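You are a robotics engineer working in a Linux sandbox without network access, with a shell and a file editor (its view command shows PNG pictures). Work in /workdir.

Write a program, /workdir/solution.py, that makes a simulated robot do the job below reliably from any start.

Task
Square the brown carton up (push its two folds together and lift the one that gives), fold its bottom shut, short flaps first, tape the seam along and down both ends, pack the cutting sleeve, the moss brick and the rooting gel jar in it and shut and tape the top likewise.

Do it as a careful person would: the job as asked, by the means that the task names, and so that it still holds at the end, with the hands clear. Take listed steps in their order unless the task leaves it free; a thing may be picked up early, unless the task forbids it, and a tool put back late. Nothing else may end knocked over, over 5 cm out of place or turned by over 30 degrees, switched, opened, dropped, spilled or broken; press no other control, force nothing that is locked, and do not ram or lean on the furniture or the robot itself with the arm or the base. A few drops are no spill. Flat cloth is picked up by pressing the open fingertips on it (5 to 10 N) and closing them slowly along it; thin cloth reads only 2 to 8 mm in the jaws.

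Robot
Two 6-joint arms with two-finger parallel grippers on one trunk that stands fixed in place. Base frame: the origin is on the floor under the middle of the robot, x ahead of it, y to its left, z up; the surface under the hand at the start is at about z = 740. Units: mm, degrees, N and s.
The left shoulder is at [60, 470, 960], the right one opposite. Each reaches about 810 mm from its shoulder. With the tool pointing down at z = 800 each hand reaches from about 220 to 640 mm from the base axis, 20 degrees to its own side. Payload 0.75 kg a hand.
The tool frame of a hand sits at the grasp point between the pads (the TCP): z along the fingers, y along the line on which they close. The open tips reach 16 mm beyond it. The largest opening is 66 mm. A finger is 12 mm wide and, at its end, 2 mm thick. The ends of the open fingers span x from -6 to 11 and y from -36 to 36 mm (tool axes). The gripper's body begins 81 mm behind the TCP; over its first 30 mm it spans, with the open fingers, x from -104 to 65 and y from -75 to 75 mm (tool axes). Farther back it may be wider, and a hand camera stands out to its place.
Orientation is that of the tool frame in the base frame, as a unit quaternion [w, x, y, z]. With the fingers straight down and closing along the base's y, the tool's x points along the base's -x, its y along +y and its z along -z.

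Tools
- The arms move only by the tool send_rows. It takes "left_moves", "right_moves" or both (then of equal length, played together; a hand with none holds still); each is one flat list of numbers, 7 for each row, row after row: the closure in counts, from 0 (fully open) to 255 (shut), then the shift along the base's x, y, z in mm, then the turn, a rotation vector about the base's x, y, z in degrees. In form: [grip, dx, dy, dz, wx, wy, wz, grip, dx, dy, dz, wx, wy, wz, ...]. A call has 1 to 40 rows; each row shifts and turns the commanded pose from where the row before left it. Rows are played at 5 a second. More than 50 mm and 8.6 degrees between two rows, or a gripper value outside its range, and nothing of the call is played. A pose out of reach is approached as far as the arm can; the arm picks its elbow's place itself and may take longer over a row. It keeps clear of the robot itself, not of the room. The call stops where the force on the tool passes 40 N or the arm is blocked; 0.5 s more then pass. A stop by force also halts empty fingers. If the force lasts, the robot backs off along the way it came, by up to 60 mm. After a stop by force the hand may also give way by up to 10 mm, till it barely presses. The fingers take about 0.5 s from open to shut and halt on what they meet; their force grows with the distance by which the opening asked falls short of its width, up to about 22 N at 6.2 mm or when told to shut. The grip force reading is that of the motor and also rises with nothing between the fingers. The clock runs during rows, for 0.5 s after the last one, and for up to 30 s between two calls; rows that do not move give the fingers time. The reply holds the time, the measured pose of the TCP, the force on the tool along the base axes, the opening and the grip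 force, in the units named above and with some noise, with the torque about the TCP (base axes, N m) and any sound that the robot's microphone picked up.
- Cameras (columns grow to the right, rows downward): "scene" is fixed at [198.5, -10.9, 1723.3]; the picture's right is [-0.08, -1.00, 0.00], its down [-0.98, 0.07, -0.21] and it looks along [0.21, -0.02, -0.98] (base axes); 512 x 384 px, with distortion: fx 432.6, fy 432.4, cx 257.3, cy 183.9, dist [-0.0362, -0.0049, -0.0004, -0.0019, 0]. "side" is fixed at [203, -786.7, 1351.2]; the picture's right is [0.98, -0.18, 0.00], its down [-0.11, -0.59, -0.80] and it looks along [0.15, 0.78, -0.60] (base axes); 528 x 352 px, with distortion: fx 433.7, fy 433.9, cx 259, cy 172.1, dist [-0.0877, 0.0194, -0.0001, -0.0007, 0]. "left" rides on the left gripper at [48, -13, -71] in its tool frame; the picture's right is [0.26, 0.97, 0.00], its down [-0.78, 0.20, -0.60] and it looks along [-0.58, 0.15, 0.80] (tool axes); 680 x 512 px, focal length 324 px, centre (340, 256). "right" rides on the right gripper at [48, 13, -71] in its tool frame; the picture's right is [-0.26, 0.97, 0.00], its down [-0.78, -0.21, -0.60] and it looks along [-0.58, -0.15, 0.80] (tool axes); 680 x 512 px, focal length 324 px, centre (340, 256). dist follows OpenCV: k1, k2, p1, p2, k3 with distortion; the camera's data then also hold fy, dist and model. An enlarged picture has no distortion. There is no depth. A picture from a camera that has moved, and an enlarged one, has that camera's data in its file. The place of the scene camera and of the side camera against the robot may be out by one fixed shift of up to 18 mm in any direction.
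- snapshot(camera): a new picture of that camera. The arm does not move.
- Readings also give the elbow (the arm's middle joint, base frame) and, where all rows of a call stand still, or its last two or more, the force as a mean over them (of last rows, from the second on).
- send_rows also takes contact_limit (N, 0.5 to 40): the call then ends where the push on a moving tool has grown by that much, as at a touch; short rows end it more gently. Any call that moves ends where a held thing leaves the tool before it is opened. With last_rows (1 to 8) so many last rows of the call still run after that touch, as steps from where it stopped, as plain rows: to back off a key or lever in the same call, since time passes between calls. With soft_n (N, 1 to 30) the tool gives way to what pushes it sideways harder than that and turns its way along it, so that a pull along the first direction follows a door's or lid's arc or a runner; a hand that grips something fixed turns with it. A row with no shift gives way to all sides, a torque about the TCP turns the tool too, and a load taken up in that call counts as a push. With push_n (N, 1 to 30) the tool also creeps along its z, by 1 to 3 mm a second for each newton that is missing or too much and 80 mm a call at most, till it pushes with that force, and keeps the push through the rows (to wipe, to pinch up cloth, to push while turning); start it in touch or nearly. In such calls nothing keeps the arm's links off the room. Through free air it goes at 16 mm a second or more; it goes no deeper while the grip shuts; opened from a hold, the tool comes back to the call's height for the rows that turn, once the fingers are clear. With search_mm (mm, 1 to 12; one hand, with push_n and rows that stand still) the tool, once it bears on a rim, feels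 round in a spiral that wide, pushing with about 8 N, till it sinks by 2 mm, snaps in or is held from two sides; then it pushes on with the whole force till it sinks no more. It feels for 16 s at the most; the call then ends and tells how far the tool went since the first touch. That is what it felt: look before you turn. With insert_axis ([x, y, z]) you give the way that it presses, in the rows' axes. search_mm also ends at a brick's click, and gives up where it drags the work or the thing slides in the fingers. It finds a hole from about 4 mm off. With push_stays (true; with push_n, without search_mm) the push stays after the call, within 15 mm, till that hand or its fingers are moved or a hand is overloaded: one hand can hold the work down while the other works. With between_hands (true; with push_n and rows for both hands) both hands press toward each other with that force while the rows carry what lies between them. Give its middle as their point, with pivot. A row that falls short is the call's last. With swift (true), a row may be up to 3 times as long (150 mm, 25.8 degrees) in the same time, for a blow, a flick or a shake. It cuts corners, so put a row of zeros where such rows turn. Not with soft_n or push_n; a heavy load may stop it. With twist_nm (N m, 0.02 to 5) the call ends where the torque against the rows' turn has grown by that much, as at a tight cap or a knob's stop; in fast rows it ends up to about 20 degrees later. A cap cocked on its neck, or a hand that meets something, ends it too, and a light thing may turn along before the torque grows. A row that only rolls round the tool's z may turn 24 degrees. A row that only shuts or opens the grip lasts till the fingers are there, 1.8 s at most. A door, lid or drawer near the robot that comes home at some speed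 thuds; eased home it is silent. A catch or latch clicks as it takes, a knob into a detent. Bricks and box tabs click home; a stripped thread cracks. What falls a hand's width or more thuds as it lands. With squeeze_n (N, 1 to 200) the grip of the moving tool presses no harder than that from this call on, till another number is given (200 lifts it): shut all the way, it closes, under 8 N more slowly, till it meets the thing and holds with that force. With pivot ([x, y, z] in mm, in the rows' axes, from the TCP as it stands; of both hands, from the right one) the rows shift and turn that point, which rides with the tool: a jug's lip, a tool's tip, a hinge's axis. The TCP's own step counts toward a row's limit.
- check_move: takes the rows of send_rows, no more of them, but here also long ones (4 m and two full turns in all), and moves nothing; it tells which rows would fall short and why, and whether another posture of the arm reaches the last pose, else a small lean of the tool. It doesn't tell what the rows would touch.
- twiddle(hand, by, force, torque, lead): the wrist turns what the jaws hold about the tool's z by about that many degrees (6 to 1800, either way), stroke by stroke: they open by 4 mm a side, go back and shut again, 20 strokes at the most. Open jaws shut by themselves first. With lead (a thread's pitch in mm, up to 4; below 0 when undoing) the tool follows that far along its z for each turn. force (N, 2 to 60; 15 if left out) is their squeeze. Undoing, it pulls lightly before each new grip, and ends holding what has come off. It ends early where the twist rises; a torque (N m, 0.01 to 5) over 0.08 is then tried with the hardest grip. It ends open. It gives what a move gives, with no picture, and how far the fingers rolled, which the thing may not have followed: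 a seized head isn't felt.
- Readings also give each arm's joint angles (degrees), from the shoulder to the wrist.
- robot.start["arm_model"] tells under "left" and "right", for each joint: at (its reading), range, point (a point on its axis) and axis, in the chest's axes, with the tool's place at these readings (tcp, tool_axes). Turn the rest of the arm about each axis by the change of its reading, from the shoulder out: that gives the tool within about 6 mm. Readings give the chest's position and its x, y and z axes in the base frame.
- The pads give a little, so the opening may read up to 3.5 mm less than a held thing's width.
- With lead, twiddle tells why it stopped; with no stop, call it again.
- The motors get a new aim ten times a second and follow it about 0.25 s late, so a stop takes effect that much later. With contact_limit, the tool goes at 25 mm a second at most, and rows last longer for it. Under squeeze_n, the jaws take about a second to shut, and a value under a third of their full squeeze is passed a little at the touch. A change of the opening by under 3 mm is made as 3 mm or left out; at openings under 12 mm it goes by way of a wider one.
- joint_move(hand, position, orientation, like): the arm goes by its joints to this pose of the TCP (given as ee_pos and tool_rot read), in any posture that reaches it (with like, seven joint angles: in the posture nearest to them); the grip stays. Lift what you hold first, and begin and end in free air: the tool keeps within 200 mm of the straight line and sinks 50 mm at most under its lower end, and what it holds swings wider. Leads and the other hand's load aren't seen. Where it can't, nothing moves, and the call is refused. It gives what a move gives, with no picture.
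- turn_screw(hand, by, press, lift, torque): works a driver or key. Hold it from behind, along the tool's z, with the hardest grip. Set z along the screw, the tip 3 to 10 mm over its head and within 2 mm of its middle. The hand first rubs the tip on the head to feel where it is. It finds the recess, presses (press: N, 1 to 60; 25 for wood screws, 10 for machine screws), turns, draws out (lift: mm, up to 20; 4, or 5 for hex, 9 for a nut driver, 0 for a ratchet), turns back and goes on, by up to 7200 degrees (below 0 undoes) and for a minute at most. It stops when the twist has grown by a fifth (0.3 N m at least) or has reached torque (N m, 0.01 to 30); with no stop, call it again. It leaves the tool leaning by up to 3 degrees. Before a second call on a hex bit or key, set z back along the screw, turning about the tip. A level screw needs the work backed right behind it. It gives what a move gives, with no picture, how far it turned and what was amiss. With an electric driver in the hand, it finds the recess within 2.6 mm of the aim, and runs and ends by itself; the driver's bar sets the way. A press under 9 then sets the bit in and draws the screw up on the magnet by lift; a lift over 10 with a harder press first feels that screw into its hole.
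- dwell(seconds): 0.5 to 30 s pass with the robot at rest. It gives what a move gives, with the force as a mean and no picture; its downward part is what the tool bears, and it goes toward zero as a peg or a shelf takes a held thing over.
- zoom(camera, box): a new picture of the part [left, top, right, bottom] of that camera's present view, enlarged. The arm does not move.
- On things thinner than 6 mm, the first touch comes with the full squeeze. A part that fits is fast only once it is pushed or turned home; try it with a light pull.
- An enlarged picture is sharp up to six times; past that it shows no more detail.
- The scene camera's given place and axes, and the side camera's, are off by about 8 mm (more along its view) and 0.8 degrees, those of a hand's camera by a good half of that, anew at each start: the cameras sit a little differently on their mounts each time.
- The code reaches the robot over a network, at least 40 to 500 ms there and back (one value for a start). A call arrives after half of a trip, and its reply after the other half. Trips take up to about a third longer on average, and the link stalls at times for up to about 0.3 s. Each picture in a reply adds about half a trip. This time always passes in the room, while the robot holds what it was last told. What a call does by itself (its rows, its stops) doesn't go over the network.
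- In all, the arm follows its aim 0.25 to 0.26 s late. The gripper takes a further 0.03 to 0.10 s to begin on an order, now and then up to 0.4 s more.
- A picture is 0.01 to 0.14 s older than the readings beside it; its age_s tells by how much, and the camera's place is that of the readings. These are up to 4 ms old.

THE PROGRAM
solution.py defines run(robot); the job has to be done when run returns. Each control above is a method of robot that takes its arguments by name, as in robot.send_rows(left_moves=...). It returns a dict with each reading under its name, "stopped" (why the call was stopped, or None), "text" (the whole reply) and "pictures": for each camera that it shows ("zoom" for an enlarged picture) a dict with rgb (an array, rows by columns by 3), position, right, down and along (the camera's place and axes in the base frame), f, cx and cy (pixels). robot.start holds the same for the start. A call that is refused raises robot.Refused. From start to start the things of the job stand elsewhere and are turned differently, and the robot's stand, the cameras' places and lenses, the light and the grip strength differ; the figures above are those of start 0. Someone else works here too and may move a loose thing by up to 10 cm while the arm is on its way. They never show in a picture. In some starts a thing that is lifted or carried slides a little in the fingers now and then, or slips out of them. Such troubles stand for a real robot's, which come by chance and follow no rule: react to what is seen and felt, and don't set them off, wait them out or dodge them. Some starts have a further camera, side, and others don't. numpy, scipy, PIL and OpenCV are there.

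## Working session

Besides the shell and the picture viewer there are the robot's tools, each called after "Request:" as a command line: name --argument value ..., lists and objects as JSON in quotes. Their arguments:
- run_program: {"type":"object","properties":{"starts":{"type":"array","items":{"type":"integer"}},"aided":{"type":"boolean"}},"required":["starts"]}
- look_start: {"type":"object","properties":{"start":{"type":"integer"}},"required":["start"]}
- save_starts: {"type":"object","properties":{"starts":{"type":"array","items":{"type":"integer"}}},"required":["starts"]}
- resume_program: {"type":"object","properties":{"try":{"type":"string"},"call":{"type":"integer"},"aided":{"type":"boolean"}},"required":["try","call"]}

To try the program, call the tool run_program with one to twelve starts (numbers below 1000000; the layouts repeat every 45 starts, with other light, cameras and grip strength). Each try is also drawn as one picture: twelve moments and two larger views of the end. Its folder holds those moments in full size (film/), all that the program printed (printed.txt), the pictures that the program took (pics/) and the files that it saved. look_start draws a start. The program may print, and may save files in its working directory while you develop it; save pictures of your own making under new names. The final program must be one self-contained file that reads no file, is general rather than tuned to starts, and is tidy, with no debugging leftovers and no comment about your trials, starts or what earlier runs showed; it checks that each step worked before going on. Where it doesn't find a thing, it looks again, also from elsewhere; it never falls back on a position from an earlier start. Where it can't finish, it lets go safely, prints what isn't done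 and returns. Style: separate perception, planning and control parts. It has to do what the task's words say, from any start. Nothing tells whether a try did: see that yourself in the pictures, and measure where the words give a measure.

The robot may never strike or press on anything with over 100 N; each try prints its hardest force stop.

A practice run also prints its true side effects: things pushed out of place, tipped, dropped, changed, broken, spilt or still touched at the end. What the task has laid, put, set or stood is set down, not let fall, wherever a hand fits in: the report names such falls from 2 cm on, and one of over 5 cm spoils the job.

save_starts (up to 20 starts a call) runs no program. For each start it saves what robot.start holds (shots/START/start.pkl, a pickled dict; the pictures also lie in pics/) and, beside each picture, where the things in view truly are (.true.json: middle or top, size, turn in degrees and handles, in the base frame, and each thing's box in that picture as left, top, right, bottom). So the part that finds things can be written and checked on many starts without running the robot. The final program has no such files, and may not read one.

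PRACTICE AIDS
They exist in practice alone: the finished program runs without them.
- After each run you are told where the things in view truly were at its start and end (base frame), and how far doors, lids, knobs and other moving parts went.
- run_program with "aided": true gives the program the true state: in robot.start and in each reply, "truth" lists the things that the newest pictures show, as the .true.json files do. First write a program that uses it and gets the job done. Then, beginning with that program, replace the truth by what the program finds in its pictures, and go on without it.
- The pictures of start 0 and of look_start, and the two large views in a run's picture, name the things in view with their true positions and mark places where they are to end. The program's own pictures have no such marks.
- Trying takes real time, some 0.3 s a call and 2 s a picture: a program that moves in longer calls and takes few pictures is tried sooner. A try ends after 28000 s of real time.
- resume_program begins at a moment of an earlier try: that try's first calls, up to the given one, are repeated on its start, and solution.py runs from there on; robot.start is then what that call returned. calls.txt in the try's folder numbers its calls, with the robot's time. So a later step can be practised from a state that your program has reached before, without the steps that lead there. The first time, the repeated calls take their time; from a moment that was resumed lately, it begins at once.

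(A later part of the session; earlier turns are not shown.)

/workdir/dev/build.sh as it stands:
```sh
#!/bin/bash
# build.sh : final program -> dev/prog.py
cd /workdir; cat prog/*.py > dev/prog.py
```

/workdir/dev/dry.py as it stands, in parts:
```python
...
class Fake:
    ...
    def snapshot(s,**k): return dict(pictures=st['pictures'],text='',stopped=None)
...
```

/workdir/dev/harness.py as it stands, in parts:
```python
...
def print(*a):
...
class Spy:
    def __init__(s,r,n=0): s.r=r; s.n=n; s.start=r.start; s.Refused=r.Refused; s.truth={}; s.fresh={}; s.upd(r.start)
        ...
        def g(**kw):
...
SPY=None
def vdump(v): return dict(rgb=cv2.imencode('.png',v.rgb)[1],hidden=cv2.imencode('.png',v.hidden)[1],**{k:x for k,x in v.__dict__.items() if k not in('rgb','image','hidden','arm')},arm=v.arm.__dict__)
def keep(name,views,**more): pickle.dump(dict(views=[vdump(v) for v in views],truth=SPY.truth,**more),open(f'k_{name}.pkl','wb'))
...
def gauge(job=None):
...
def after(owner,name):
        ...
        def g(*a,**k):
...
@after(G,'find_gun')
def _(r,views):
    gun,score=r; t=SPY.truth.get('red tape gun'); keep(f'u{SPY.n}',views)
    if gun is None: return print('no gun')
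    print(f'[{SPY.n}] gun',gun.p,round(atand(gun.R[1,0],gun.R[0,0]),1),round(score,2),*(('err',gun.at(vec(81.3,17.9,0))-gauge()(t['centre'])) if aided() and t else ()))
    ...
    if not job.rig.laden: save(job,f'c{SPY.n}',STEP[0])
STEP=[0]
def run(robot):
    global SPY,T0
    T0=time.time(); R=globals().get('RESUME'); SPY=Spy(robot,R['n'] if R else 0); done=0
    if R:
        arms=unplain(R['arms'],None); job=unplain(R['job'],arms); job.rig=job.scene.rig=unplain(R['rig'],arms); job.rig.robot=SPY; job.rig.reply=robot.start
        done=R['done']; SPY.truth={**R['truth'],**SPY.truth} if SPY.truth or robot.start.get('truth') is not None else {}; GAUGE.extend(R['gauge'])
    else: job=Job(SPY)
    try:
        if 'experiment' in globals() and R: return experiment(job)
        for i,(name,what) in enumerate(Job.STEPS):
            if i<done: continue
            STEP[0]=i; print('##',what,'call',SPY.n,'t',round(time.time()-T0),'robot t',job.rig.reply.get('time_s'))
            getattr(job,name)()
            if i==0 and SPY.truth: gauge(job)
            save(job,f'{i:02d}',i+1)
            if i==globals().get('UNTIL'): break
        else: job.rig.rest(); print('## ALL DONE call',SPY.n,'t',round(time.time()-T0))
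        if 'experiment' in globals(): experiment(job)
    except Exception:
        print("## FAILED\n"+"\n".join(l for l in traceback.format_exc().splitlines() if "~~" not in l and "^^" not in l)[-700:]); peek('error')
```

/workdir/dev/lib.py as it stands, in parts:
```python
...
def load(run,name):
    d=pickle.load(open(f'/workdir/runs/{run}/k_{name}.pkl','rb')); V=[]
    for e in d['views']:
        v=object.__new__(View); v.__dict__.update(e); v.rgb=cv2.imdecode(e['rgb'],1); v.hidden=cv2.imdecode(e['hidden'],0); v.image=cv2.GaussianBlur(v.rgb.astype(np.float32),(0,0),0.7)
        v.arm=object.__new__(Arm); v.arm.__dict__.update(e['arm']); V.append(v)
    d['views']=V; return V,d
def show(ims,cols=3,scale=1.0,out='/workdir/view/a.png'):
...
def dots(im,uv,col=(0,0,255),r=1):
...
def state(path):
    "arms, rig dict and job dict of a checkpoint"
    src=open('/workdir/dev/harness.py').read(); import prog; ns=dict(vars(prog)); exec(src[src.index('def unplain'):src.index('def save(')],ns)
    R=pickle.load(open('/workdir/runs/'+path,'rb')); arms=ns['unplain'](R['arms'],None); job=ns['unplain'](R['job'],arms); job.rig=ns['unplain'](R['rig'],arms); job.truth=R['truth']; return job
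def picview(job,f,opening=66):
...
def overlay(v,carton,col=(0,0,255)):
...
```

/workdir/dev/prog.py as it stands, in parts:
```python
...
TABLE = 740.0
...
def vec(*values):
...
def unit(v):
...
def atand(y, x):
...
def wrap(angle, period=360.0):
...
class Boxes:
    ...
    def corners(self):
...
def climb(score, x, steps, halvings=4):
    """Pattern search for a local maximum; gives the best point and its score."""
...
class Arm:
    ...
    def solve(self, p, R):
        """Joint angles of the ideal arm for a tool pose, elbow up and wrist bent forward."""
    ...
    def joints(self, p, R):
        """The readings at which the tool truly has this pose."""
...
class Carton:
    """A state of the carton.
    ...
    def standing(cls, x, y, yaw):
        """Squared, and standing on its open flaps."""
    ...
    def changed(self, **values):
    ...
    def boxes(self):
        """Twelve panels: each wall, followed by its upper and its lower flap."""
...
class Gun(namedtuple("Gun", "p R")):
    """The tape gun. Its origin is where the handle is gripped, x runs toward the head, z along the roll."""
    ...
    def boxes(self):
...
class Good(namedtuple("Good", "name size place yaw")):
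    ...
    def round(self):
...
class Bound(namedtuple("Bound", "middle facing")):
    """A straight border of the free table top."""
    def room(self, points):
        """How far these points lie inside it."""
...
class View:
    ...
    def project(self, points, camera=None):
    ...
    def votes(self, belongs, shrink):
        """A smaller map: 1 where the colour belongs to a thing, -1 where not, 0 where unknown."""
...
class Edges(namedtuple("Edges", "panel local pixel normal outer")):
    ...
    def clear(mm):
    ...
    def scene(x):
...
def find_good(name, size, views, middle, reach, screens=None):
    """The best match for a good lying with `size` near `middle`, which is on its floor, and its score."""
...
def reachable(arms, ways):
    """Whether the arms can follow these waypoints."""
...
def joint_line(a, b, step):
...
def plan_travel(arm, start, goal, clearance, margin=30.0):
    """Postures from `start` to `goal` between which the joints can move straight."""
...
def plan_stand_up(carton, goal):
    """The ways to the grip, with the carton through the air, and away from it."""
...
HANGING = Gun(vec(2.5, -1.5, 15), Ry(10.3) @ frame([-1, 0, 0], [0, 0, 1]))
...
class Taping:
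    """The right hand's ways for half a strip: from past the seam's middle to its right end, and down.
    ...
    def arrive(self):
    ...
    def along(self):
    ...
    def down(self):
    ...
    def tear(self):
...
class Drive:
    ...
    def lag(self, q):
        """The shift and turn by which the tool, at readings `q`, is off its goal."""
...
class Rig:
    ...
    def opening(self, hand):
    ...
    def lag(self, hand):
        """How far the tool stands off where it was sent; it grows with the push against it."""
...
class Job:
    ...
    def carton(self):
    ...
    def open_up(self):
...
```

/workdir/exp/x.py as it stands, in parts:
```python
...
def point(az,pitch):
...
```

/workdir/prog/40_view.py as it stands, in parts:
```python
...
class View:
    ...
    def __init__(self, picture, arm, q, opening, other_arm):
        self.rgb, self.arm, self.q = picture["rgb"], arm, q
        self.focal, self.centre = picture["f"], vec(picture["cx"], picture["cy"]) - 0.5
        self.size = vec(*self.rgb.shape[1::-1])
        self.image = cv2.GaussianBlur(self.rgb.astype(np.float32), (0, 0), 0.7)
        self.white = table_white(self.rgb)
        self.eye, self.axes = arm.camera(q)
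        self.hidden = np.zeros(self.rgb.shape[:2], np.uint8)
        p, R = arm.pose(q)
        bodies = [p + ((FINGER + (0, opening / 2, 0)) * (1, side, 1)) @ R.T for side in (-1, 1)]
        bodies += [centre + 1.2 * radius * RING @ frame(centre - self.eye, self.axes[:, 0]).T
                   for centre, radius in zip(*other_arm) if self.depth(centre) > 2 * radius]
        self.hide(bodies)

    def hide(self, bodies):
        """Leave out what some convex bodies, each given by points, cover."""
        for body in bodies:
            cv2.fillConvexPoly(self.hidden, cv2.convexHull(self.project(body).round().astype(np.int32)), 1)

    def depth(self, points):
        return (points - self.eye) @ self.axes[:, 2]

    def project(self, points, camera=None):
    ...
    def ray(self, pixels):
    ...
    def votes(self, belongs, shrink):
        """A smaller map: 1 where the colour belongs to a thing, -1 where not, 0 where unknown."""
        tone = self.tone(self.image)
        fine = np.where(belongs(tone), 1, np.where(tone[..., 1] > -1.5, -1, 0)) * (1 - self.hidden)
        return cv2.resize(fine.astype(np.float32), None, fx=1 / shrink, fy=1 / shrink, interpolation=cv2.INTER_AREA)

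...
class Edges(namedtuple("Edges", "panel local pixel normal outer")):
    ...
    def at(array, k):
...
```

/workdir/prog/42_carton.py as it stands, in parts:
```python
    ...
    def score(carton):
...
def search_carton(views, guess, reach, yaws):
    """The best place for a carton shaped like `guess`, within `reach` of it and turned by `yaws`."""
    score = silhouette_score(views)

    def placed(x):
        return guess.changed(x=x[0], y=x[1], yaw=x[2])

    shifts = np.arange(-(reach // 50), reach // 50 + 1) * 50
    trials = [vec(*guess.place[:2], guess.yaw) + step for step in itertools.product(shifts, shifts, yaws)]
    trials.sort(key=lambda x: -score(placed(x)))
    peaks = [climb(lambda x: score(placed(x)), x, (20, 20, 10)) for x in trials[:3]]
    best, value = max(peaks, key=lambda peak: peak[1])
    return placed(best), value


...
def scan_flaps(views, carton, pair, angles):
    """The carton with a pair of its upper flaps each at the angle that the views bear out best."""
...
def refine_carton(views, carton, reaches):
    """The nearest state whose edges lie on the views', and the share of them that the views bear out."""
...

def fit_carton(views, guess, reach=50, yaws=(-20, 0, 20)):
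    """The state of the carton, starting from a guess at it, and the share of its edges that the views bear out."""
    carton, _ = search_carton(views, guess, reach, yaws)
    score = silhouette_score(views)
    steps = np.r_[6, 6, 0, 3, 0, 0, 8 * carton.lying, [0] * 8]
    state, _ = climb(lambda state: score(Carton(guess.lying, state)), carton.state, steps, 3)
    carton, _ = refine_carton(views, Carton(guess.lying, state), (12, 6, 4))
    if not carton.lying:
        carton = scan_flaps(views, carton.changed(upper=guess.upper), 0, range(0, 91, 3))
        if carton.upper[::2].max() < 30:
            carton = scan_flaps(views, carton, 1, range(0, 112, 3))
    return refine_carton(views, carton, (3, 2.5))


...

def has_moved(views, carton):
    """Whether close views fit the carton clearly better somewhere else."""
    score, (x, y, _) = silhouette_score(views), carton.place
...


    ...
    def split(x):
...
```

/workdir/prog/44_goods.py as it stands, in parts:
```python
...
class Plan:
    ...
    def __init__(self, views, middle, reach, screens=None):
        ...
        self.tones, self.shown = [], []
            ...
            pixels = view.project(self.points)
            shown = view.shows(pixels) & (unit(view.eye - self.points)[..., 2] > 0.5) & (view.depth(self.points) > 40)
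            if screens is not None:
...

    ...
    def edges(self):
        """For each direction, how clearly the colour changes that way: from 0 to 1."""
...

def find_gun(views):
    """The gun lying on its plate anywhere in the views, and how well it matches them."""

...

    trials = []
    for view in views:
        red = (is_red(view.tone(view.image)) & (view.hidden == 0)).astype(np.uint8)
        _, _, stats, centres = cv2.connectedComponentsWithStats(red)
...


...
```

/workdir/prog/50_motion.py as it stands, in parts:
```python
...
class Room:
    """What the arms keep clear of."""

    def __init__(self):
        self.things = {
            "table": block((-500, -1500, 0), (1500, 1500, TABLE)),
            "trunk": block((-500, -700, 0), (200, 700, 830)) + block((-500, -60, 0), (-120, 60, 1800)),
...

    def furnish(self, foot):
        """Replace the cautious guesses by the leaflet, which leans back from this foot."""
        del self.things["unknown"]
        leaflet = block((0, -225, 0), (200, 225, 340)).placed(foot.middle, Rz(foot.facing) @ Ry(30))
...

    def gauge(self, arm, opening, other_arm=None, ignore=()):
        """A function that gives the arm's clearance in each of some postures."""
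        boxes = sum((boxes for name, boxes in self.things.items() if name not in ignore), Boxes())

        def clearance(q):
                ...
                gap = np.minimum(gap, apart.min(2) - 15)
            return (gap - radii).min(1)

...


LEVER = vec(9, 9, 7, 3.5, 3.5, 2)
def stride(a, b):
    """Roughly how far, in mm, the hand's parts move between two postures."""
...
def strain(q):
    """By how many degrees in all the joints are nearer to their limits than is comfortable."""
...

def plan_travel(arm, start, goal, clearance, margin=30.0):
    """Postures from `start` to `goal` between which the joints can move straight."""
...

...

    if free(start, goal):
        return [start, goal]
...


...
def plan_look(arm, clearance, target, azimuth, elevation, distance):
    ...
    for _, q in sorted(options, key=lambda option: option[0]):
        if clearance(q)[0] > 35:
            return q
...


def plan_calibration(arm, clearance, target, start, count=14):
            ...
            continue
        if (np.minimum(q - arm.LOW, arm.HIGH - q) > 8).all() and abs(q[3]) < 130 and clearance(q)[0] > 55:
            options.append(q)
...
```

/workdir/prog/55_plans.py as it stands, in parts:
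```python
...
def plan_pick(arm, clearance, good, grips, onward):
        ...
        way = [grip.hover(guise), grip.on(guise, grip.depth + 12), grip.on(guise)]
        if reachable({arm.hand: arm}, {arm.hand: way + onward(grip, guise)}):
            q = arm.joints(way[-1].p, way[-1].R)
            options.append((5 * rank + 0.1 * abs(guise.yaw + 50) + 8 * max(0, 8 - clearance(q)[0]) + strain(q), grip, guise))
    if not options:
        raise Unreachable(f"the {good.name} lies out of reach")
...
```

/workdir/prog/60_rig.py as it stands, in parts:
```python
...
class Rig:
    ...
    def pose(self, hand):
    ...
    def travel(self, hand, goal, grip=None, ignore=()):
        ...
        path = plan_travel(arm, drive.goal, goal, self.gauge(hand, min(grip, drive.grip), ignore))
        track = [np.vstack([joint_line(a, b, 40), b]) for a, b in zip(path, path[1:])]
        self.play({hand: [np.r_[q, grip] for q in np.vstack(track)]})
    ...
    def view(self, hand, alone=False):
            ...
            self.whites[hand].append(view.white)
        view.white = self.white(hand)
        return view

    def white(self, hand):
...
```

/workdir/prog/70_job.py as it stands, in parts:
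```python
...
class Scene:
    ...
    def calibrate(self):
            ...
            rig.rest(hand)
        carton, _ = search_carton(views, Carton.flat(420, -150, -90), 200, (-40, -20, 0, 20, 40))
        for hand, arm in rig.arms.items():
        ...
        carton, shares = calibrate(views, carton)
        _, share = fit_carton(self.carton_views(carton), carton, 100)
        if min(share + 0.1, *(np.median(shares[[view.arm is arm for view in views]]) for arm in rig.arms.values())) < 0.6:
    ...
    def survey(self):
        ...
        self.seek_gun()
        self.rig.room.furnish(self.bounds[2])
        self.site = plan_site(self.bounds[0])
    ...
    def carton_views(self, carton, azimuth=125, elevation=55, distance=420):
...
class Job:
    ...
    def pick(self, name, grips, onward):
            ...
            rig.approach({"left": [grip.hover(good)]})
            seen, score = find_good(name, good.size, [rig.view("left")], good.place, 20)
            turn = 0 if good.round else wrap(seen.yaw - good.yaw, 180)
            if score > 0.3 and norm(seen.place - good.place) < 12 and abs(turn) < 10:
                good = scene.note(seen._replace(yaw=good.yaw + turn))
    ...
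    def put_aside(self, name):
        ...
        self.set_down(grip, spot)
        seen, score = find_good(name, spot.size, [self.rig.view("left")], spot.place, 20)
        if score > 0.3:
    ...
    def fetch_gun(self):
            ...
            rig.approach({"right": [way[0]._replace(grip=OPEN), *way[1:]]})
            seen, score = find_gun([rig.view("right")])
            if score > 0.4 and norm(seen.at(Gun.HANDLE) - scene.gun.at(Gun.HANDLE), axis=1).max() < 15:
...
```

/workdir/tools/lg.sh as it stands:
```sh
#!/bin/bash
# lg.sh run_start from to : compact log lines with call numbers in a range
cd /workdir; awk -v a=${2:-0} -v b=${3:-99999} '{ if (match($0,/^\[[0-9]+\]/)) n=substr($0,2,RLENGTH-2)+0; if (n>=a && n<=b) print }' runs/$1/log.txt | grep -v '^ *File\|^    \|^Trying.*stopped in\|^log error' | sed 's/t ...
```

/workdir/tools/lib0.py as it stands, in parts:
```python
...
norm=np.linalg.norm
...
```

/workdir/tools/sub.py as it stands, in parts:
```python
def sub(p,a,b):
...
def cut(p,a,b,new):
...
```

View /workdir/view/a.png

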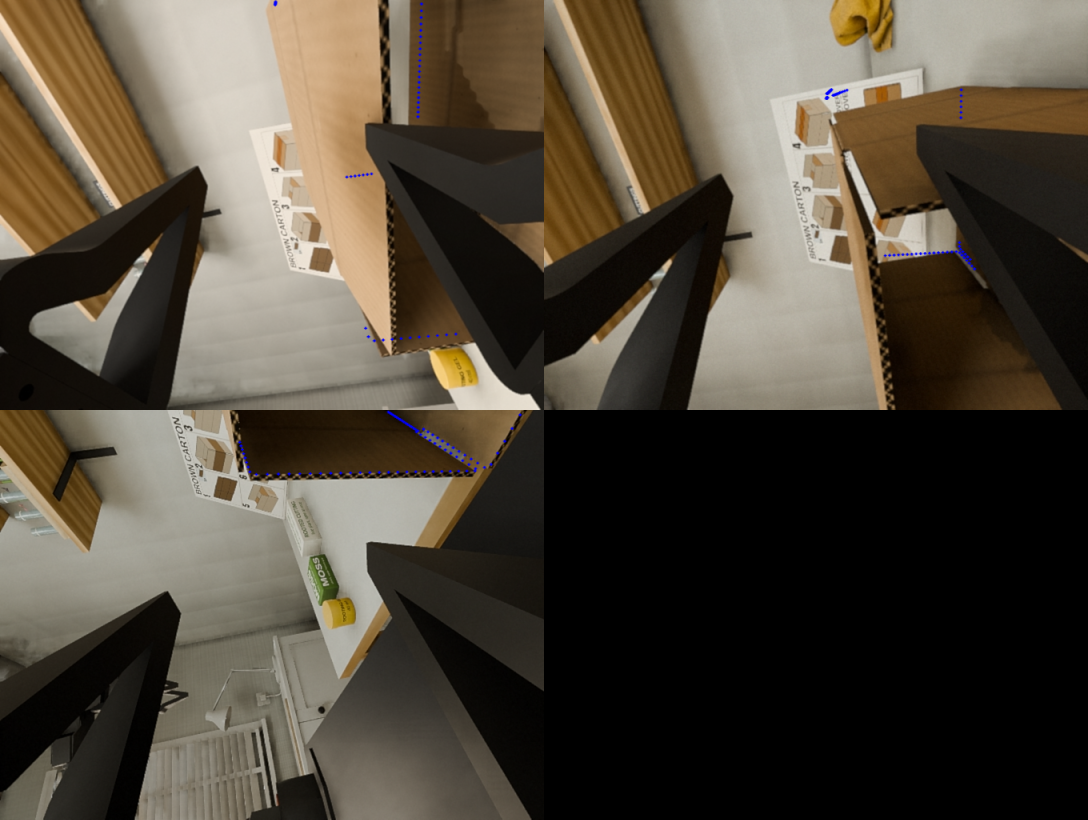

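```bash
cd /workdir && python - <<'E'
import re
s=open('dev/lib.py').read()
s=s.replace("job.rig=ns['unplain'](R['rig'],arms); job.truth=R['truth']; return job","job.rig=job.scene.rig=ns['unplain'](R['rig'],arms); job.truth=R['truth']; return job")
open('dev/lib.py','w').write(s)
E
python - <<'E'
import sys; sys.path.insert(0,'dev')
from lib import *
for run,c in (('081_start21','c257'),('081_start4','c282'),('081_start28','c203')):
    job=state(f'{run}/st_{c}.pkl'); rig=job.rig; arm=rig.arms['right']; car=job.carton
    for y in range(-30,-140,-10):
        goal=Carton.standing(job.scene.site[0],y,-90); reach,carry,leave=plan_stand_up(car,goal)
        if reachable(rig.arms,{'right':reach+carry+leave}): break
    q0=rig.drives['right'].goal; q1=arm.joints(reach[0].p,reach[0].R); cl=rig.room.gauge(arm,66)
    print(run,y,q0,q1,cl(q1),reach[0].p)
    path=plan_travel(arm,q0,q1,cl)
    for a,b in zip(path,path[1:]):
        L=joint_line(a,b,40); print(len(L),b,cl(L).round(0))
E
sed -n '258,264p' runs/081_start21/calls.txt
```

```text
081_start21 -30 [ 24.8 -18.1 104.5  23.4  76.8  -5.1] [ 93.2  34.6 124.8 -82.4  91.4  68.4] [-15.3] [ 242.9 -155.8  894. ]
19 [ 83.9  21.2 114.8 -72.1  91.4  46. ] [172. 158. 139. 121. 105.  91.  79.  69.  61.  55.  49.  43.  38.  34.  31.  31.  30.  29.  28.]
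5 [ 93.2  34.6 124.8 -82.4  91.4  68.4] [ 13.   2.  -1.   2. -15.]
081_start4 -30 [ 23.4 -19.5 104.   22.5  82.1  -8.6] [ 93.3  34.8 124.4 -83.4  94.2  64.8] [-15.3] [ 238.9 -153.3  893.8]
13 [ 56.2  15.1 124.  -37.6 105.1  29.8] [180. 156. 131. 112. 100.  95.  88.  80.  72.  62.  46.  33.  20.]
11 [ 93.3  34.8 124.4 -83.4  94.2  64.8] [ 17.  14.  11.   7.   4.   4.  -2.  -8.   2.  -6. -15.]
081_start28 -40 [ 21.1 -21.  104.5  22.   84.4  -9.6] [ 93.1  31.5 137.9 -91.5  92.1  75.7] [-15.7] [ 242.4 -187.7  893.6]
25 [105.4  31.2 112.6 -91.7  75.5  36.9] [188. 173. 159. 142. 126. 111.  97.  85.  73.  63.  54.  46.  38.  32.  26.  20.  15.  10.  10.  18.  31.  48.  44.  33.  22.]
6 [ 93.1  31.5 137.9 -91.5  92.1  75.7] [ 10.   1.  -6. -11. -14. -16.]
258 500.9 s send_rows
259 506.3 s send_rows
260 507.1 s send_rows
261 507.9 s send_rows
262 508.6 s send_rows
263 508.7 s snapshot
264 510.8 s send_rows
```

```bash
cd /workdir && python - <<'E'
import sys; sys.path.insert(0,'dev')
from lib import *
ims=[]
V,d=load('081_start28','o275')
for v in V:
    ims.append(overlay(v,Carton(*d['true']))); ims.append((v.votes(is_card,1)+1)*127)
for n in ('b506','b508'):
    V,d=load('081_start10',n); ims.append(V[0].rgb)
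show(ims,2,0.7)
E
```

```text
(no output)
```

View /workdir/view/a.png

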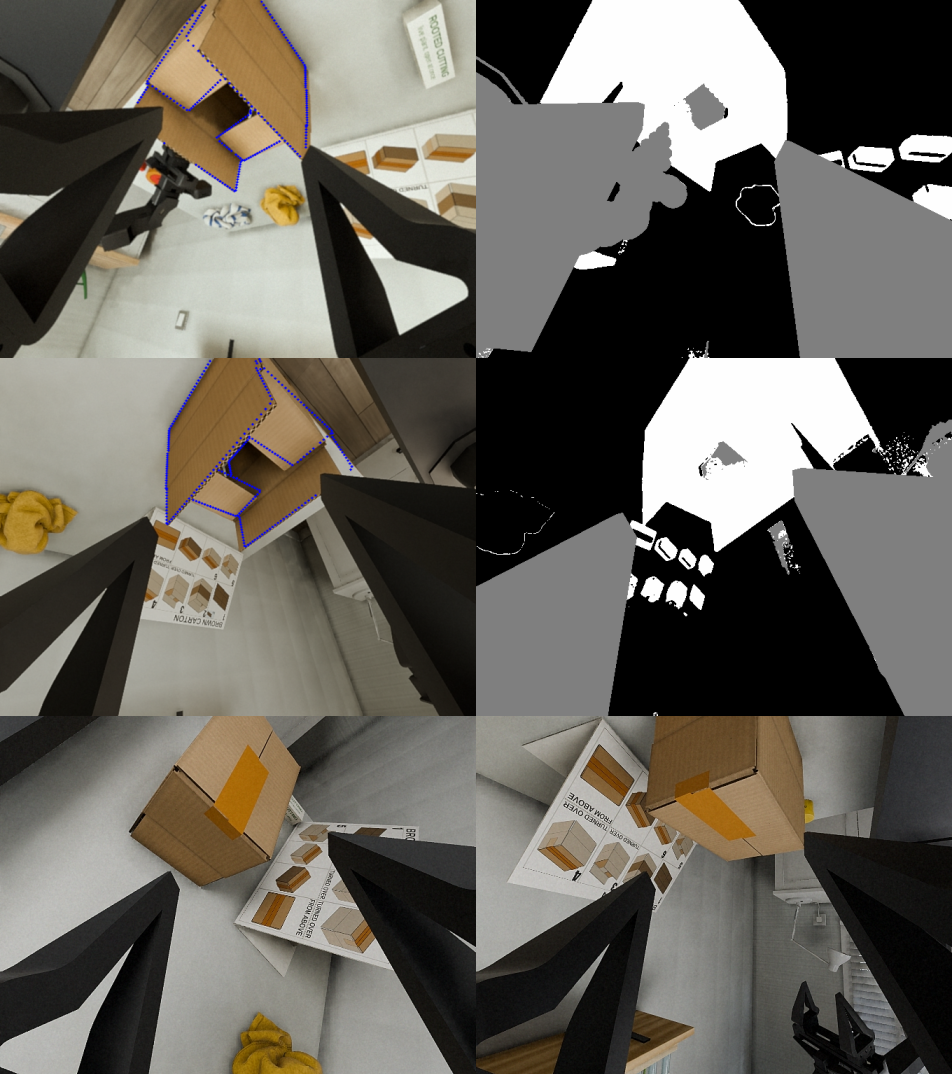

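```bash
cd /workdir && tools/lg.sh 081_start4 0 152; python - <<'E'
import sys; sys.path.insert(0,'dev')
from lib import *
job=state('081_start10/st_c334.pkl'); arm=job.rig.arms['right']
for car in (job.carton, job.carton.changed(y=-45), job.carton.changed(z=job.carton.place[2]-74)):
    T=Taping(car,HANGING); print(car.place)
    for w in T.arrive()+T.along()+T.down()[-2:]+T.tear():
        e=arm.errors; print(w.p,arm.solve(w.p,w.R)-e[:6])
E
```

```text
## find the things call 0 t 0 robot t 0.0
[86] sleeve [563. 4. 740.] 90.0 0.61
[86] brick [457.5 23.5 740. ] 107.0 0.78
[86] jar [372. 0.5 740. ] 0.0 0.79
[91] gun [ 355.8 -679.8 769. ] -3.5 0.84
gauge [6.1 0.5 0. ] 0.4
## make room for the carton call 91 t 200 robot t 202.2
[91] > put_aside cutting sleeve
[96] sleeve [563. 21. 740.] 90.0 0.27 err [ 0.6 18. ] -0.4 z 759.0 tilt 0
[100] sleeve [564. 4. 740.] 90.0 0.82 err [1.6 1. ] -0.4 z 759.0 tilt 0
[105] sleeve [561.5 4. 740. ] 90.0 0.52 err [-0.9 1. ] -0.4 z 759.0 tilt 0
[120] sleeve [563.5 252.5 740. ] -0.5 0.39 err [3.6 1.5] 0.1 z 759.0 tilt 0
[120] > put_aside moss brick
[125] brick [455.5 23.5 740. ] 108.0 0.71 err [1.2 2.1] -1.4 z 756.0 tilt 0
[132] STOPPED stopped in row 6 (left hand): the held thing left the tool; the commanded pose is now the measured one
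[132] > recover
[148] EST 1 [ 480. -281.1 743.5 -98.7 1.9] [-1.8 0. -1.2 -1.8] 0.94
[148] > put_aside moss brick
[152] brick [438. 40.5 740. ] 113.5 0.56 err [11.8 7.3] -0.9 z 756.0 tilt 0
[373.8 -13.8 864.3]
[ 379.7 -270.3 1186.3] [24.2 -5.3 74.7 12.9 91.4 30.9]
[ 377.3 -170.3 1191.9] [39.   5.5 60.4  7.8 91.6 45.1]
[ 374.5  -58.3 1177.7] [50.8 25.1 33.9  3.3 96.8 56.5]
[ 374.5  -58.  1145.7] [50.8 20.1 48.9  3.2 86.9 55.4]
[ 377.9 -192.  1144.8] [36.1 -0.4 77.3  9.  81.3 40.3]
[ 379.  -236.2 1141.7] [25.8 -7.4 88.2 19.9 76.6 29.3]
[ 381.5 -336.4 1059. ] [ -6.8  -8.7 119.6  60.1  76.8 -19.6]
[ 382.7 -386.3  907.9] [-20.6  34.9 126.8  77.3  99.  -67.5]
[ 382.2 -362.   909.4] [-16.5  31.3 129.2  80.   94.1 -67.1]
[ 382.1 -359.6  910.6] [-16.1  28.3 129.9  79.1  90.6 -65.5]
[ 382.7 -384.6  910.4] [-20.4  29.  128.   75.1  92.4 -64.6]
[ 383.5 -414.7  930.2] [-25.4  26.4 125.7  71.   95.6 -60.3]
[ 384.7 -466.8  976.5] [-32.5  17.2 119.3  62.6  98.2 -49. ]
[373.8 -45.  864.3]
[ 379.7 -301.5 1186.3] [18.7 -7.5 77.1 14.6 92.6 26. ]
[ 377.3 -201.6 1191.9] [34.9  1.5 65.6  9.3 91.2 41.2]
[ 374.5  -89.5 1177.7] [48.  17.2 46.7  4.3 92.3 53.5]
[ 374.5  -89.3 1145.7] [48.  13.9 58.2  4.4 84.1 52.4]
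[ 377.9 -223.2 1144.8] [31.8 -3.8 81.2 10.5 81.7 35.9]
[ 379.  -267.4 1141.7] [20.4 -9.7 90.6 21.7 78.6 24.3]
[ 381.5 -367.6 1059. ] [-12.8  -7.7 118.5  58.4  81.8 -22.2]
[ 382.7 -417.6  907.9] [-25.7  35.7 124.   72.7 101.  -66. ]
[ 382.2 -393.3  909.4] [-22.   32.1 126.9  75.   96.2 -65.9]
[ 382.1 -390.8  910.6] [-21.5  29.1 127.7  74.1  92.9 -64.5]
[ 382.7 -415.8  910.4] [-25.6  30.  125.3  70.5  94.8 -63.5]
[ 383.5 -445.9  930.2] [-30.1  27.8 122.3  67.   98.4 -59.2]
[ 384.7 -498.   976.5] [-36.6  19.7 115.1  59.7 101.6 -48.7]
[373.8 -13.8 790.3]
[ 379.7 -270.3 1112.3] [24.2 -8.6 92.7 13.3 77.1 26.8]
[ 377.3 -170.3 1117.9] [39.   1.1 80.7  8.1 75.9 42.1]
[ 374.5  -58.3 1103.7] [50.8 17.  61.9  3.4 77.  54.3]
[ 374.5  -58.  1071.7] [50.8 16.1 69.4  3.6 70.5 53.5]
[ 377.9 -192.  1070.8] [36.1 -1.8 93.2  9.8 67.2 37.1]
[ 379.  -236.2 1067.7] [ 25.8  -7.9 102.8  21.9  63.6  23.2]
[ 381.5 -336.4  985. ] [ -6.8  -1.5 127.6  64.1  70.3 -34.1]
[ 382.7 -386.3  833.9] [-20.6  49.6 121.3  75.9  97.3 -76.7]
[ 382.2 -362.   835.4] [-16.5  46.3 124.4  79.3  92.8 -77.2]
[ 382.1 -359.6  836.6] [-16.1  43.3 125.8  79.1  89.1 -76.3]
[ 382.7 -384.6  836.4] [-20.4  43.7 124.   74.8  90.2 -75. ]
[ 383.5 -414.7  856.2] [-25.4  40.4 122.7  70.2  92.5 -70.9]
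[ 384.7 -466.8  902.5] [-32.5  28.9 119.9  61.4  93.  -60.3]
```

```bash
cd /workdir && python - <<'E'
import sys; sys.path.insert(0,'dev')
from lib import *
ims=[]
for run,n in (('081_start4','f96_sleeve'),('081_start4','f105_sleeve'),('081_start4','f120_sleeve'),('081_start4','f152_brick')):
    V,d=load(run,n); g,s=find_good(*d['args'][:2],V,*d['args'][2:]); im=V[0].rgb.copy()
    ims.append(dots(im,V[0].project(g.boxes().corners()[0]),(255,0,0),2))
show(ims,2,0.7)
E
```

```text
(no output)
```

View /workdir/view/a.png

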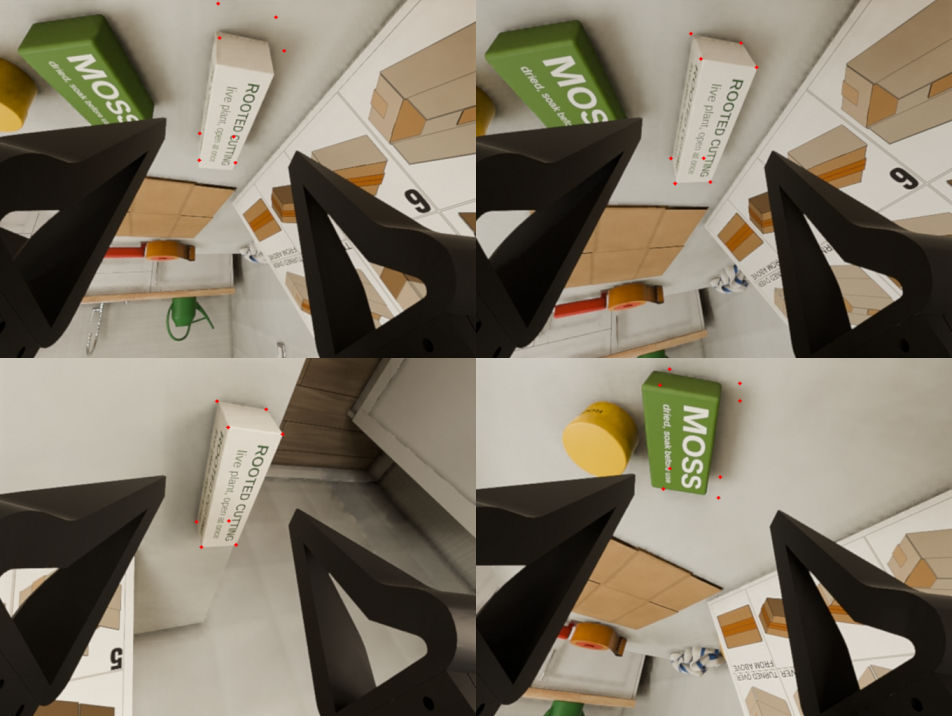

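```bash
cd /workdir && cat tools/sub.py && grep -n "clearance(" prog/*.py && PYTHONPATH=tools python - <<'E'
from sub import *
sub('prog/50_motion.py','''        """A function that gives the arm's clearance in each of some postures."""''','''        """A function that gives the clearance of each of the arm's parts, in each of some postures."""''')
sub('prog/50_motion.py','return (gap - radii).min(1)','return gap - radii')
cut_from='def plan_travel(arm, start, goal, clearance, margin=30.0):'
s=open('prog/50_motion.py').read()
a=s.index(cut_from); b=s.index('    if free(start, goal):')
s=s[:a]+'''def plan_escape(arm, q, clearance, margin):
    """Postures that lead from `q` the shortest way to where the arm has room."""
    path, probes = [q], np.vstack([np.diag(4 / LEVER), np.diag(-4 / LEVER)])

    def crowding(postures):
        return (np.maximum(margin - clearance(postures), 0) ** 2).sum(1)

    while len(path) < 10 and crowding(path[-1])[0] > 30:
        ahead, behind = crowding(path[-1] + probes).reshape(2, 6)
        step = np.clip(path[-1] + 12 * unit(behind - ahead) / LEVER, arm.LOW, arm.HIGH)
        if crowding(step)[0] > 0.97 * crowding(path[-1])[0]:
            break
        path.append(step)
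    return path


def plan_travel(arm, start, goal, clearance, margin=30.0):
    """Postures from `start` to `goal` between which the joints can move straight."""
    out, back = (plan_escape(arm, q, clearance, margin + 8) for q in (start, goal))
    return out[:-1] + plan_crossing(arm, out[-1], back[-1], clearance, margin) + back[-2::-1]


def plan_crossing(arm, start, goal, clearance, margin):
    """A way between two postures on which no part of the arm comes nearer to anything than at its ends, or than `margin`."""
    ends = [(q, clearance(q)[0] - 3) for q in (start, goal)]

    def free(a, b):
        line = joint_line(a, b, 20)
        needed = np.minimum(*(gaps + 0.08 * stride(q, line)[:, None] for q, gaps in ends))
        return (clearance(line) >= np.minimum(needed, margin)).all()

'''+s[b:]
s=s.replace('clearance(q)[0] > 35','clearance(q).min() > 35').replace('clearance(q)[0] > 55','clearance(q).min() > 55')
open('prog/50_motion.py','w').write(s)
sub('prog/55_plans.py','''        if reachable({arm.hand: arm}, {arm.hand: way + onward(grip, guise)}):
            q = arm.joints(way[-1].p, way[-1].R)
            options.append((5 * rank + 0.1 * abs(guise.yaw + 50) + 8 * max(0, 8 - clearance(q)[0]) + strain(q), grip, guise))''','''        if reachable({arm.hand: arm}, {arm.hand: way + onward(grip, guise)}):
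            *_, q = postures = [arm.joints(point.p, point.R) for point in way]
            tightness = 8 * max(0, 8 - clearance(q).min()) + 2 * max(map(strain, postures))
            options.append((5 * rank + 0.1 * abs(guise.yaw + 50) + tightness, grip, guise))''')
sub('prog/60_rig.py','''        track = [np.vstack([joint_line(a, b, 40), b]) for a, b in zip(path, path[1:])]''','''        track = [np.vstack([joint_line(a, b, 40), b][:1 + (stride(a, b) > 15)]) for a, b in zip(path, path[1:])]''')
sub('prog/44_goods.py','[..., 2] > 0.5) &','[..., 2] > 0.35) &')
E
dev/build.sh; python - <<'E'
import sys; sys.path.insert(0,'dev')
from lib import *
for run,c in (('081_start21','c257'),('081_start4','c282'),('081_start28','c203')):
    job=state(f'{run}/st_{c}.pkl'); rig=job.rig; arm=rig.arms['right']; car=job.carton
    for y in range(-30,-140,-10):
        goal=Carton.standing(job.scene.site[0],y,-90); reach,carry,leave=plan_stand_up(car,goal)
        if reachable(rig.arms,{'right':reach+carry+leave}): break
    q0=rig.drives['right'].goal; q1=arm.joints(reach[0].p,reach[0].R); cl=rig.room.gauge(arm,66)
    t=time.time(); path=plan_travel(arm,q0,q1,cl); print(run,time.time()-t)
    r2=Room(); r2.things={'c':car.boxes()}; cc=r2.gauge(arm,66)
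    L=np.vstack([joint_line(a,b,40) for a,b in zip(path,path[1:])]); print(cl(L).min(1).round(0)); print(cc(L).min(1).round(0)); print(arm.pose(L[-10:])[0].T)
E
```

```text
def sub(p,a,b):
    p='/workdir/'+p; s=open(p).read(); assert a in s,(p,a); open(p,'w').write(s.replace(a,b,1))
def cut(p,a,b,new):
    "replace from marker a up to (not including) marker b"
    p='/workdir/'+p; s=open(p).read(); i=s.index(a); j=s.index(b,i+1) if b else len(s); open(p,'w').write(s[:i]+new+s[j:])
prog/50_motion.py:90:        def clearance(q):
prog/50_motion.py:120:    ends = [(q, clearance(q)[0] - 3) for q in (start, goal)]
prog/50_motion.py:125:        return (clearance(line) >= needed).all()
prog/50_motion.py:177:        if clearance(q)[0] > 35:
prog/50_motion.py:191:        if (np.minimum(q - arm.LOW, arm.HIGH - q) > 8).all() and abs(q[3]) < 130 and clearance(q)[0] > 55:
prog/55_plans.py:58:            options.append((5 * rank + 0.1 * abs(guise.yaw + 50) + 8 * max(0, 8 - clearance(q)[0]) + strain(q), grip, guise))
081_start21 0.03235149383544922
[172. 155. 134. 116. 103.  93.  86.  83.  77.  71.  66.  61.  57.  54.  52.  49.  47.  47.  48.  50.  47.  46.  43.  32.  22.  14.   5.  -5. -15.]
[172. 155. 134. 116. 103.  93.  86.  83.  77.  71.  66.  61.  57.  54.  52.  49.  47.  47.  48.  50.  47.  46.  48.  36.  25.  16.  13.  20.  32.]
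[[ 285.8  265.9  245.8  225.6  228.2  232.8  238.3  242.   243.1  242.9]
 [-152.2 -144.7 -138.8 -134.6 -137.  -141.  -145.9 -150.2 -153.3 -155.8]
 [1005.4  993.3  981.7  970.7  956.9  944.3  933.5  921.3  907.7  894. ]]
081_start4 0.03249049186706543
[186. 168. 148. 131. 118. 107. 100.  95.  91.  84.  78.  72.  66.  62.  59.  55.  51.  48.  48.  50.  52.  48.  47.  43.  32.  23.  14.   5.  -5. -15.]
[186. 168. 148. 131. 118. 107. 100.  95.  91.  84.  78.  72.  66.  62.  59.  55.  51.  48.  48.  50.  52.  48.  47.  49.  37.  26.  17.  13.  20.  32.]
[[ 282.3  262.3  242.   221.7  224.1  228.6  234.   237.8  238.9  238.9]
 [-150.1 -142.5 -136.5 -132.1 -134.3 -138.3 -143.1 -147.5 -150.7 -153.3]
 [1007.   994.6  982.6  971.1  957.3  944.5  933.6  921.3  907.6  893.8]]
081_start28 0.038110971450805664
[185. 166. 144. 125. 111. 100.  94.  91.  85.  80.  74.  68.  63.  57.  53.  49.  46.  44.  41.  40.  41.  43.  41.  42.  37.  28.  19.  11.   2.  -7. -16.]
[185. 166. 144. 125. 111. 100.  94.  91.  85.  80.  74.  68.  63.  57.  53.  49.  46.  44.  41.  40.  41.  43.  41.  42.  45.  32.  21.  13.  12.  20.  31.]
[[ 277.7  260.2  242.6  225.1  228.9  233.4  238.4  241.5  242.5  242.4]
 [-186.8 -180.4 -175.4 -171.7 -173.8 -176.8 -180.4 -183.7 -185.9 -187.7]
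 [ 998.3  988.   978.2  969.1  956.   943.6  932.6  920.3  907.   893.6]]
```

```bash
cd /workdir && PYTHONPATH=tools python - <<'E'
from sub import *
sub('prog/40_view.py','''        self.hide(bodies)

''','''        self.hide(bodies)
        self.floor = np.zeros(self.hidden.shape, bool)

    def mark_floor(self, bounds):
        """Note where the picture looks past the table's edges, since the floor may have any colour."""
        rays = self.ray(np.dstack(np.meshgrid(*map(np.arange, self.size))))
        points = self.eye + rays * (TABLE - self.eye[2]) / np.minimum(rays[..., 2:], -1e-6)
        self.floor = (rays[..., 2] < -0.2) & (np.min([bound.room(points) for bound in bounds], axis=0) < 8)

''')
sub('prog/40_view.py','np.where(belongs(tone), 1, np.where','np.where(belongs(tone), ~self.floor, np.where')
sub('prog/50_motion.py','''    def __init__(self):
        self.things = {''','''    def __init__(self):
        self.edges = [Bound(vec(200, 0, TABLE), 180)]
        self.things = {''')
sub('prog/50_motion.py','''    def furnish(self, foot):
        """Replace the cautious guesses by the leaflet, which leans back from this foot."""
''','''    def furnish(self, near, left, foot):
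        """Replace the cautious guesses by the table's edges and the leaflet, which leans back from its foot."""
        self.edges = [near, left]
''')
sub('prog/70_job.py','furnish(self.bounds[2])','furnish(*self.bounds)')
sub('prog/60_rig.py','''        view.white = self.white(hand)
        return view''','''        view.white = self.white(hand)
        view.mark_floor(self.room.edges)
        return view''')
cut('prog/42_carton.py','def fit_carton(','def has_moved(','''def fit_carton(views, guess):
    """The state of the carton near a guess at it, and the share of its edges that the views bear out."""
    carton, _ = refine_carton(views, guess, (12, 6, 4))
    if not carton.lying:
        carton = scan_flaps(views, carton.changed(upper=guess.upper), 0, range(-12, 91, 3))
        if carton.upper[::2].max() < 30:
            carton = scan_flaps(views, carton, 1, range(0, 112, 3))
    return refine_carton(views, carton, (3, 2.5))


def locate_carton(views, guesses):
    """The best fit for any of the guesses, the first of which is the likeliest, and its share of the edges."""

    def candidates():
        yield search_carton(views, guesses[0], 50, (-20, 0, 20))
        yield guesses[0]
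        for guess in guesses:
            yield search_carton(views, guess, 150, range(-60, 61, 20) if guess.lying else range(-80, 91, 20))

    fits = []
    for candidate in candidates():
        fits.append(fit_carton(views, candidate))
        if fits[-1][1] > 0.62:
            break
    return max(fits, key=lambda fit: fit[1])


''')
sub('prog/42_carton.py','''    best, value = max(peaks, key=lambda peak: peak[1])
    return placed(best), value
''','''    best, _ = max(peaks, key=lambda peak: peak[1])
    steps = np.r_[6, 6, 0, 3, 0, 0, 8 * (guess.lying and guess.shear > 10), [0] * 8]
    state, _ = climb(lambda state: score(Carton(guess.lying, state)), placed(best).state, steps, 3)
    return Carton(guess.lying, state)
''')
sub('prog/70_job.py','carton, _ = search_carton(views, Carton.flat','carton = search_carton(views, Carton.flat')
sub('prog/70_job.py','_, share = fit_carton(self.carton_views(carton), carton, 100)','carton, share = locate_carton(self.carton_views(carton), [carton])')
sub('prog/44_goods.py','''def find_gun(views):
    """The gun lying on its plate anywhere in the views, and how well it matches them."""''','''def find_gun(views, guess=None):
    """The gun lying on its plate, as guessed or anywhere else in the views, and how well it matches them."""''')
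sub('prog/44_goods.py','''    trials = []
    for view in views:
        red =''','''    trials = [vec(*guess.at(Gun.HUB)[:2], atand(*guess.R[1::-1, 0]))] if guess else []
    for view in views:
        red =''')
sub('prog/70_job.py','find_gun([rig.view("right")])','find_gun([rig.view("right")], scene.gun)')
sub('prog/70_job.py','''            seen, score = find_good(name, good.size, [rig.view("left")], good.place, 20)
            turn = 0 if good.round else wrap(seen.yaw - good.yaw, 180)
            if score > 0.3 and norm(seen.place - good.place) < 12 and abs(turn) < 10:''','''            seen, score = find_good(name, good.size, [rig.view("left")], good.place, 60)
            turn = 0 if good.round else wrap(seen.yaw - good.yaw, 180)
            if score > 0.3 and norm(seen.place - good.place) < 8 and abs(turn) < 8:''')
sub('prog/70_job.py','[self.rig.view("left")], spot.place, 20)','[self.rig.view("left")], spot.place, 60)')
sub('dev/harness.py',"def _(r,views):\n    gun","def _(r,views,guess=None):\n    gun")
sub('dev/harness.py',"not in('rgb','image','hidden','arm')","not in('rgb','image','hidden','arm','floor')")
sub('dev/harness.py',"hidden=cv2.imencode('.png',v.hidden)[1],","hidden=cv2.imencode('.png',v.hidden)[1],floor=cv2.imencode('.png',v.floor.astype(np.uint8))[1],")
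sub('dev/lib.py',"        v.arm=object.__new__(Arm)","        v.floor=cv2.imdecode(e['floor'],0)>0 if 'floor' in e else v.hidden>9\n        v.arm=object.__new__(Arm)")
E
dev/build.sh; cat > dev/t_loc.py <<'E'
from lib import *
for run in sys.argv[1:]:
    job=state(f'{run}/st_00.pkl')
    for f in sorted(glob.glob(f'/workdir/runs/{run}/k_o*.pkl'),key=lambda f:int(f.split('k_o')[1][:-4])):
        n=f.split('k_')[1][:-4]; V,d=load(run,n)
        if d['true'] is None: continue
        for v in V: v.mark_floor(job.scene.bounds[:2])
        t=time.time(); c,s=locate_carton(V,[Carton(*g) for g in d['guesses']]); T=Carton(*d['true']); 
        e=(c.state-T.state)[[0,1,2,3,6]]; e[3]=wrap(e[3],180)
        print(run[-7:],n,e,c.upper-T.upper,round(s,2),round(time.time()-t,1))
E
cd dev; python t_loc.py 081_start28; python - <<'E'
from lib import *
for run in ('081_start4','081_start28','081_start10','081_start21'):
    job=state(f'{run}/st_00.pkl'); print(job.scene.bounds)
    for f in sorted(glob.glob(f'/workdir/runs/{run}/k_f*sleeve.pkl')):
        n=f.split('k_')[1][:-4]; V,d=load(run,n)
        if len(V)==1: g,s=find_good(*d['args'][:2],V,d['args'][2],60); print(n,g.place[:2]-d['truth']['cutting sleeve']['centre'][:2],round(s,2),end='; ')
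    print()
V,d=load('081_start10','u338'); job=state('081_start10/st_00.pkl'); print(find_gun(V,job.scene.gun))
E
```

```text
start28 o103 [-0.3  0.4 -0.1  0.1  0.1] [0. 0. 0. 0.] 0.95 0.3
start28 o172 [-0.7  0.5 -0.8 -0.7  0.2] [-0.1  0.   0.6  0.5] 0.91 0.3
start28 o203 [-1.5 -0.  -0.4 -0.6  0.3] [ 0.   0.  -0.1  0. ] 0.94 0.3
start28 o222 [ 1.3  0.4  0.4 -0.4 -0. ] [ 0.4  0.2 -0.5 -1.3] 0.74 0.9
start28 o235 [ 1.4  0.1  0.  -0.4  0. ] [-0.8 -0.3  0.7 -0.3] 0.76 0.9
start28 o250 [-0.2  1.5 -0.1 -0.2  0. ] [-0.1 -0.6 -0.   0.5] 0.68 0.9
start28 o262 [-0.2  0.4  0.8 -1.   0. ] [-0.1  0.9 -0.6  0.6] 0.64 1.0
start28 o275 [ 6.5  1.3  2.1 -0.9 -5.1] [ 0.4  0.6 -1.4  0.7] 0.74 0.9
start28 o280 [ 3.8  0.5  1.8 -0.8 -3.2] [-1.3  1.5  0.5 -0.7] 0.77 0.9
start28 o285 [-1.1  1.2  2.5 -0.8 -0. ] [-0.6  2.4  0.1  0.9] 0.72 0.9
start28 o299 [-6.5  1.   1.   0.1  3.8] [0.3 2.5 0.1 1. ] 0.74 0.6
start28 o304 [ 4.4  0.5  0.4 -0.  -4.4] [0.6 2.5 0.3 1. ] 0.78 0.6
start28 o309 [ 2.4  0.8  0.1  0.  -2.6] [0.1 2.5 0.2 1. ] 0.67 0.6
[Bound(middle=array([ 236., -108.,  740.]), facing=180), Bound(middle=array([464., 290., 740.]), facing=90), Bound(middle=array([658., -40., 740.]), facing=-6)]
f105_sleeve [3.5 2. ] 0.52; f120_sleeve [6.5 2.5] 0.48; f96_sleeve [5. 2.] 0.47; 
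[Bound(middle=array([284.,  84., 740.]), facing=180), Bound(middle=array([442., 442., 740.]), facing=90), Bound(middle=array([754., 194., 740.]), facing=-10)]
f106_sleeve [3.  6.5] 0.55; f119_sleeve [1. 3.] 0.58; f93_sleeve [3.5 5. ] 0.57; 
[Bound(middle=array([222., 362., 740.]), facing=178), Bound(middle=array([436., 340., 740.]), facing=90), Bound(middle=array([598.,  60., 740.]), facing=-12)]
f112_sleeve [-0.5  2. ] 0.43; f97_sleeve [-3.  1.] 0.57; 
[Bound(middle=array([ 182., -164.,  740.]), facing=180), Bound(middle=array([440., 386., 740.]), facing=90), Bound(middle=array([624., 122., 740.]), facing=4)]
f112_sleeve [ 2. -4.] 0.62; f94_sleeve [ 1. -5.] 0.57; 
(Gun(p=array([ 233. , -620.9,  769. ]), R=array([[ 1. ,  0.1,  0. ],
       [-0.1,  1. ,  0. ],
       [ 0. ,  0. ,  1. ]])), 0.9619371774337071)
```

```bash
cd /workdir && PYTHONPATH=tools python - <<'E'
from sub import *
sub('dev/harness.py',"STEP=[0]\n","""STEP=[0]
TRACE=[0]
@after(Rig,'play')
def _(r,rig,tracks,*a,**k):
    if TRACE[0]:
        line=' '.join(f"{h[0]} p{rig.goal(h).p.round().astype(int)} lag{rig.lag(h).round().astype(int)} F{np.round(rig.reply[h+'_wrist_force']).astype(int)} w{rig.opening(h):.0f}" for h in tracks)+' '+','.join(sorted(set(rig.heard))); rig.heard.clear()
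        if TRACE[0]>1 and SPY.truth:
            SPY.snapshot(camera='scene'); t=SPY.truth['brown carton']; w=SPY.fresh.get('left wall',SPY.fresh.get('right wall',{'now':np.nan}))['now']
            line+=f" | {gauge()(t['centre']).round().astype(int)} y{t['yaw']:.0f} t{t['tilt']:.0f} s{w:.0f}"
        print(f'[{SPY.n}]',line)
""")
sub('dev/harness.py',"        done=R['done'];","        job.rig.room.__dict__.setdefault('edges',job.scene.bounds[:2]); done=R['done'];")
E
ls runs/081_start21/st_* runs/081_start4/st_* | xargs -n1 basename | tr '\n' ' '; cat > exp/x1.py <<'E'
def experiment(job):
    TRACE[0]=2; job.open_up()
E
./go.sh -s runs/081_start21/st_c189.pkl exp/x1.py
```

```text
st_00.pkl st_01.pkl st_02.pkl st_c178.pkl st_c190.pkl st_c215.pkl st_c227.pkl st_c257.pkl st_c280.pkl st_c299.pkl st_c312.pkl st_c327.pkl st_c338.pkl st_c355.pkl st_c368.pkl st_c385.pkl st_c396.pkl st_c413.pkl st_00.pkl st_01.pkl st_02.pkl st_c148.pkl st_c202.pkl st_c214.pkl st_c241.pkl st_c253.pkl st_c282.pkl st_c302.pkl st_c313.pkl st_c333.pkl st_c354.pkl st_c367.pkl st_c382.pkl st_c395.pkl st_c412.pkl st_c425.pkl st_c442.pkl st_c455.pkl st_c470.pkl Traceback (most recent call last):
  File "<stdin>", line 2, in <module>
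FileNotFoundError: [Errno 2] No such file or directory: 'runs/081_start21/st_c189.pkl'
```

```bash
cd /workdir && ./go.sh -s runs/081_start21/st_c190.pkl exp/x1.py
```

```text
resume at call 190
```

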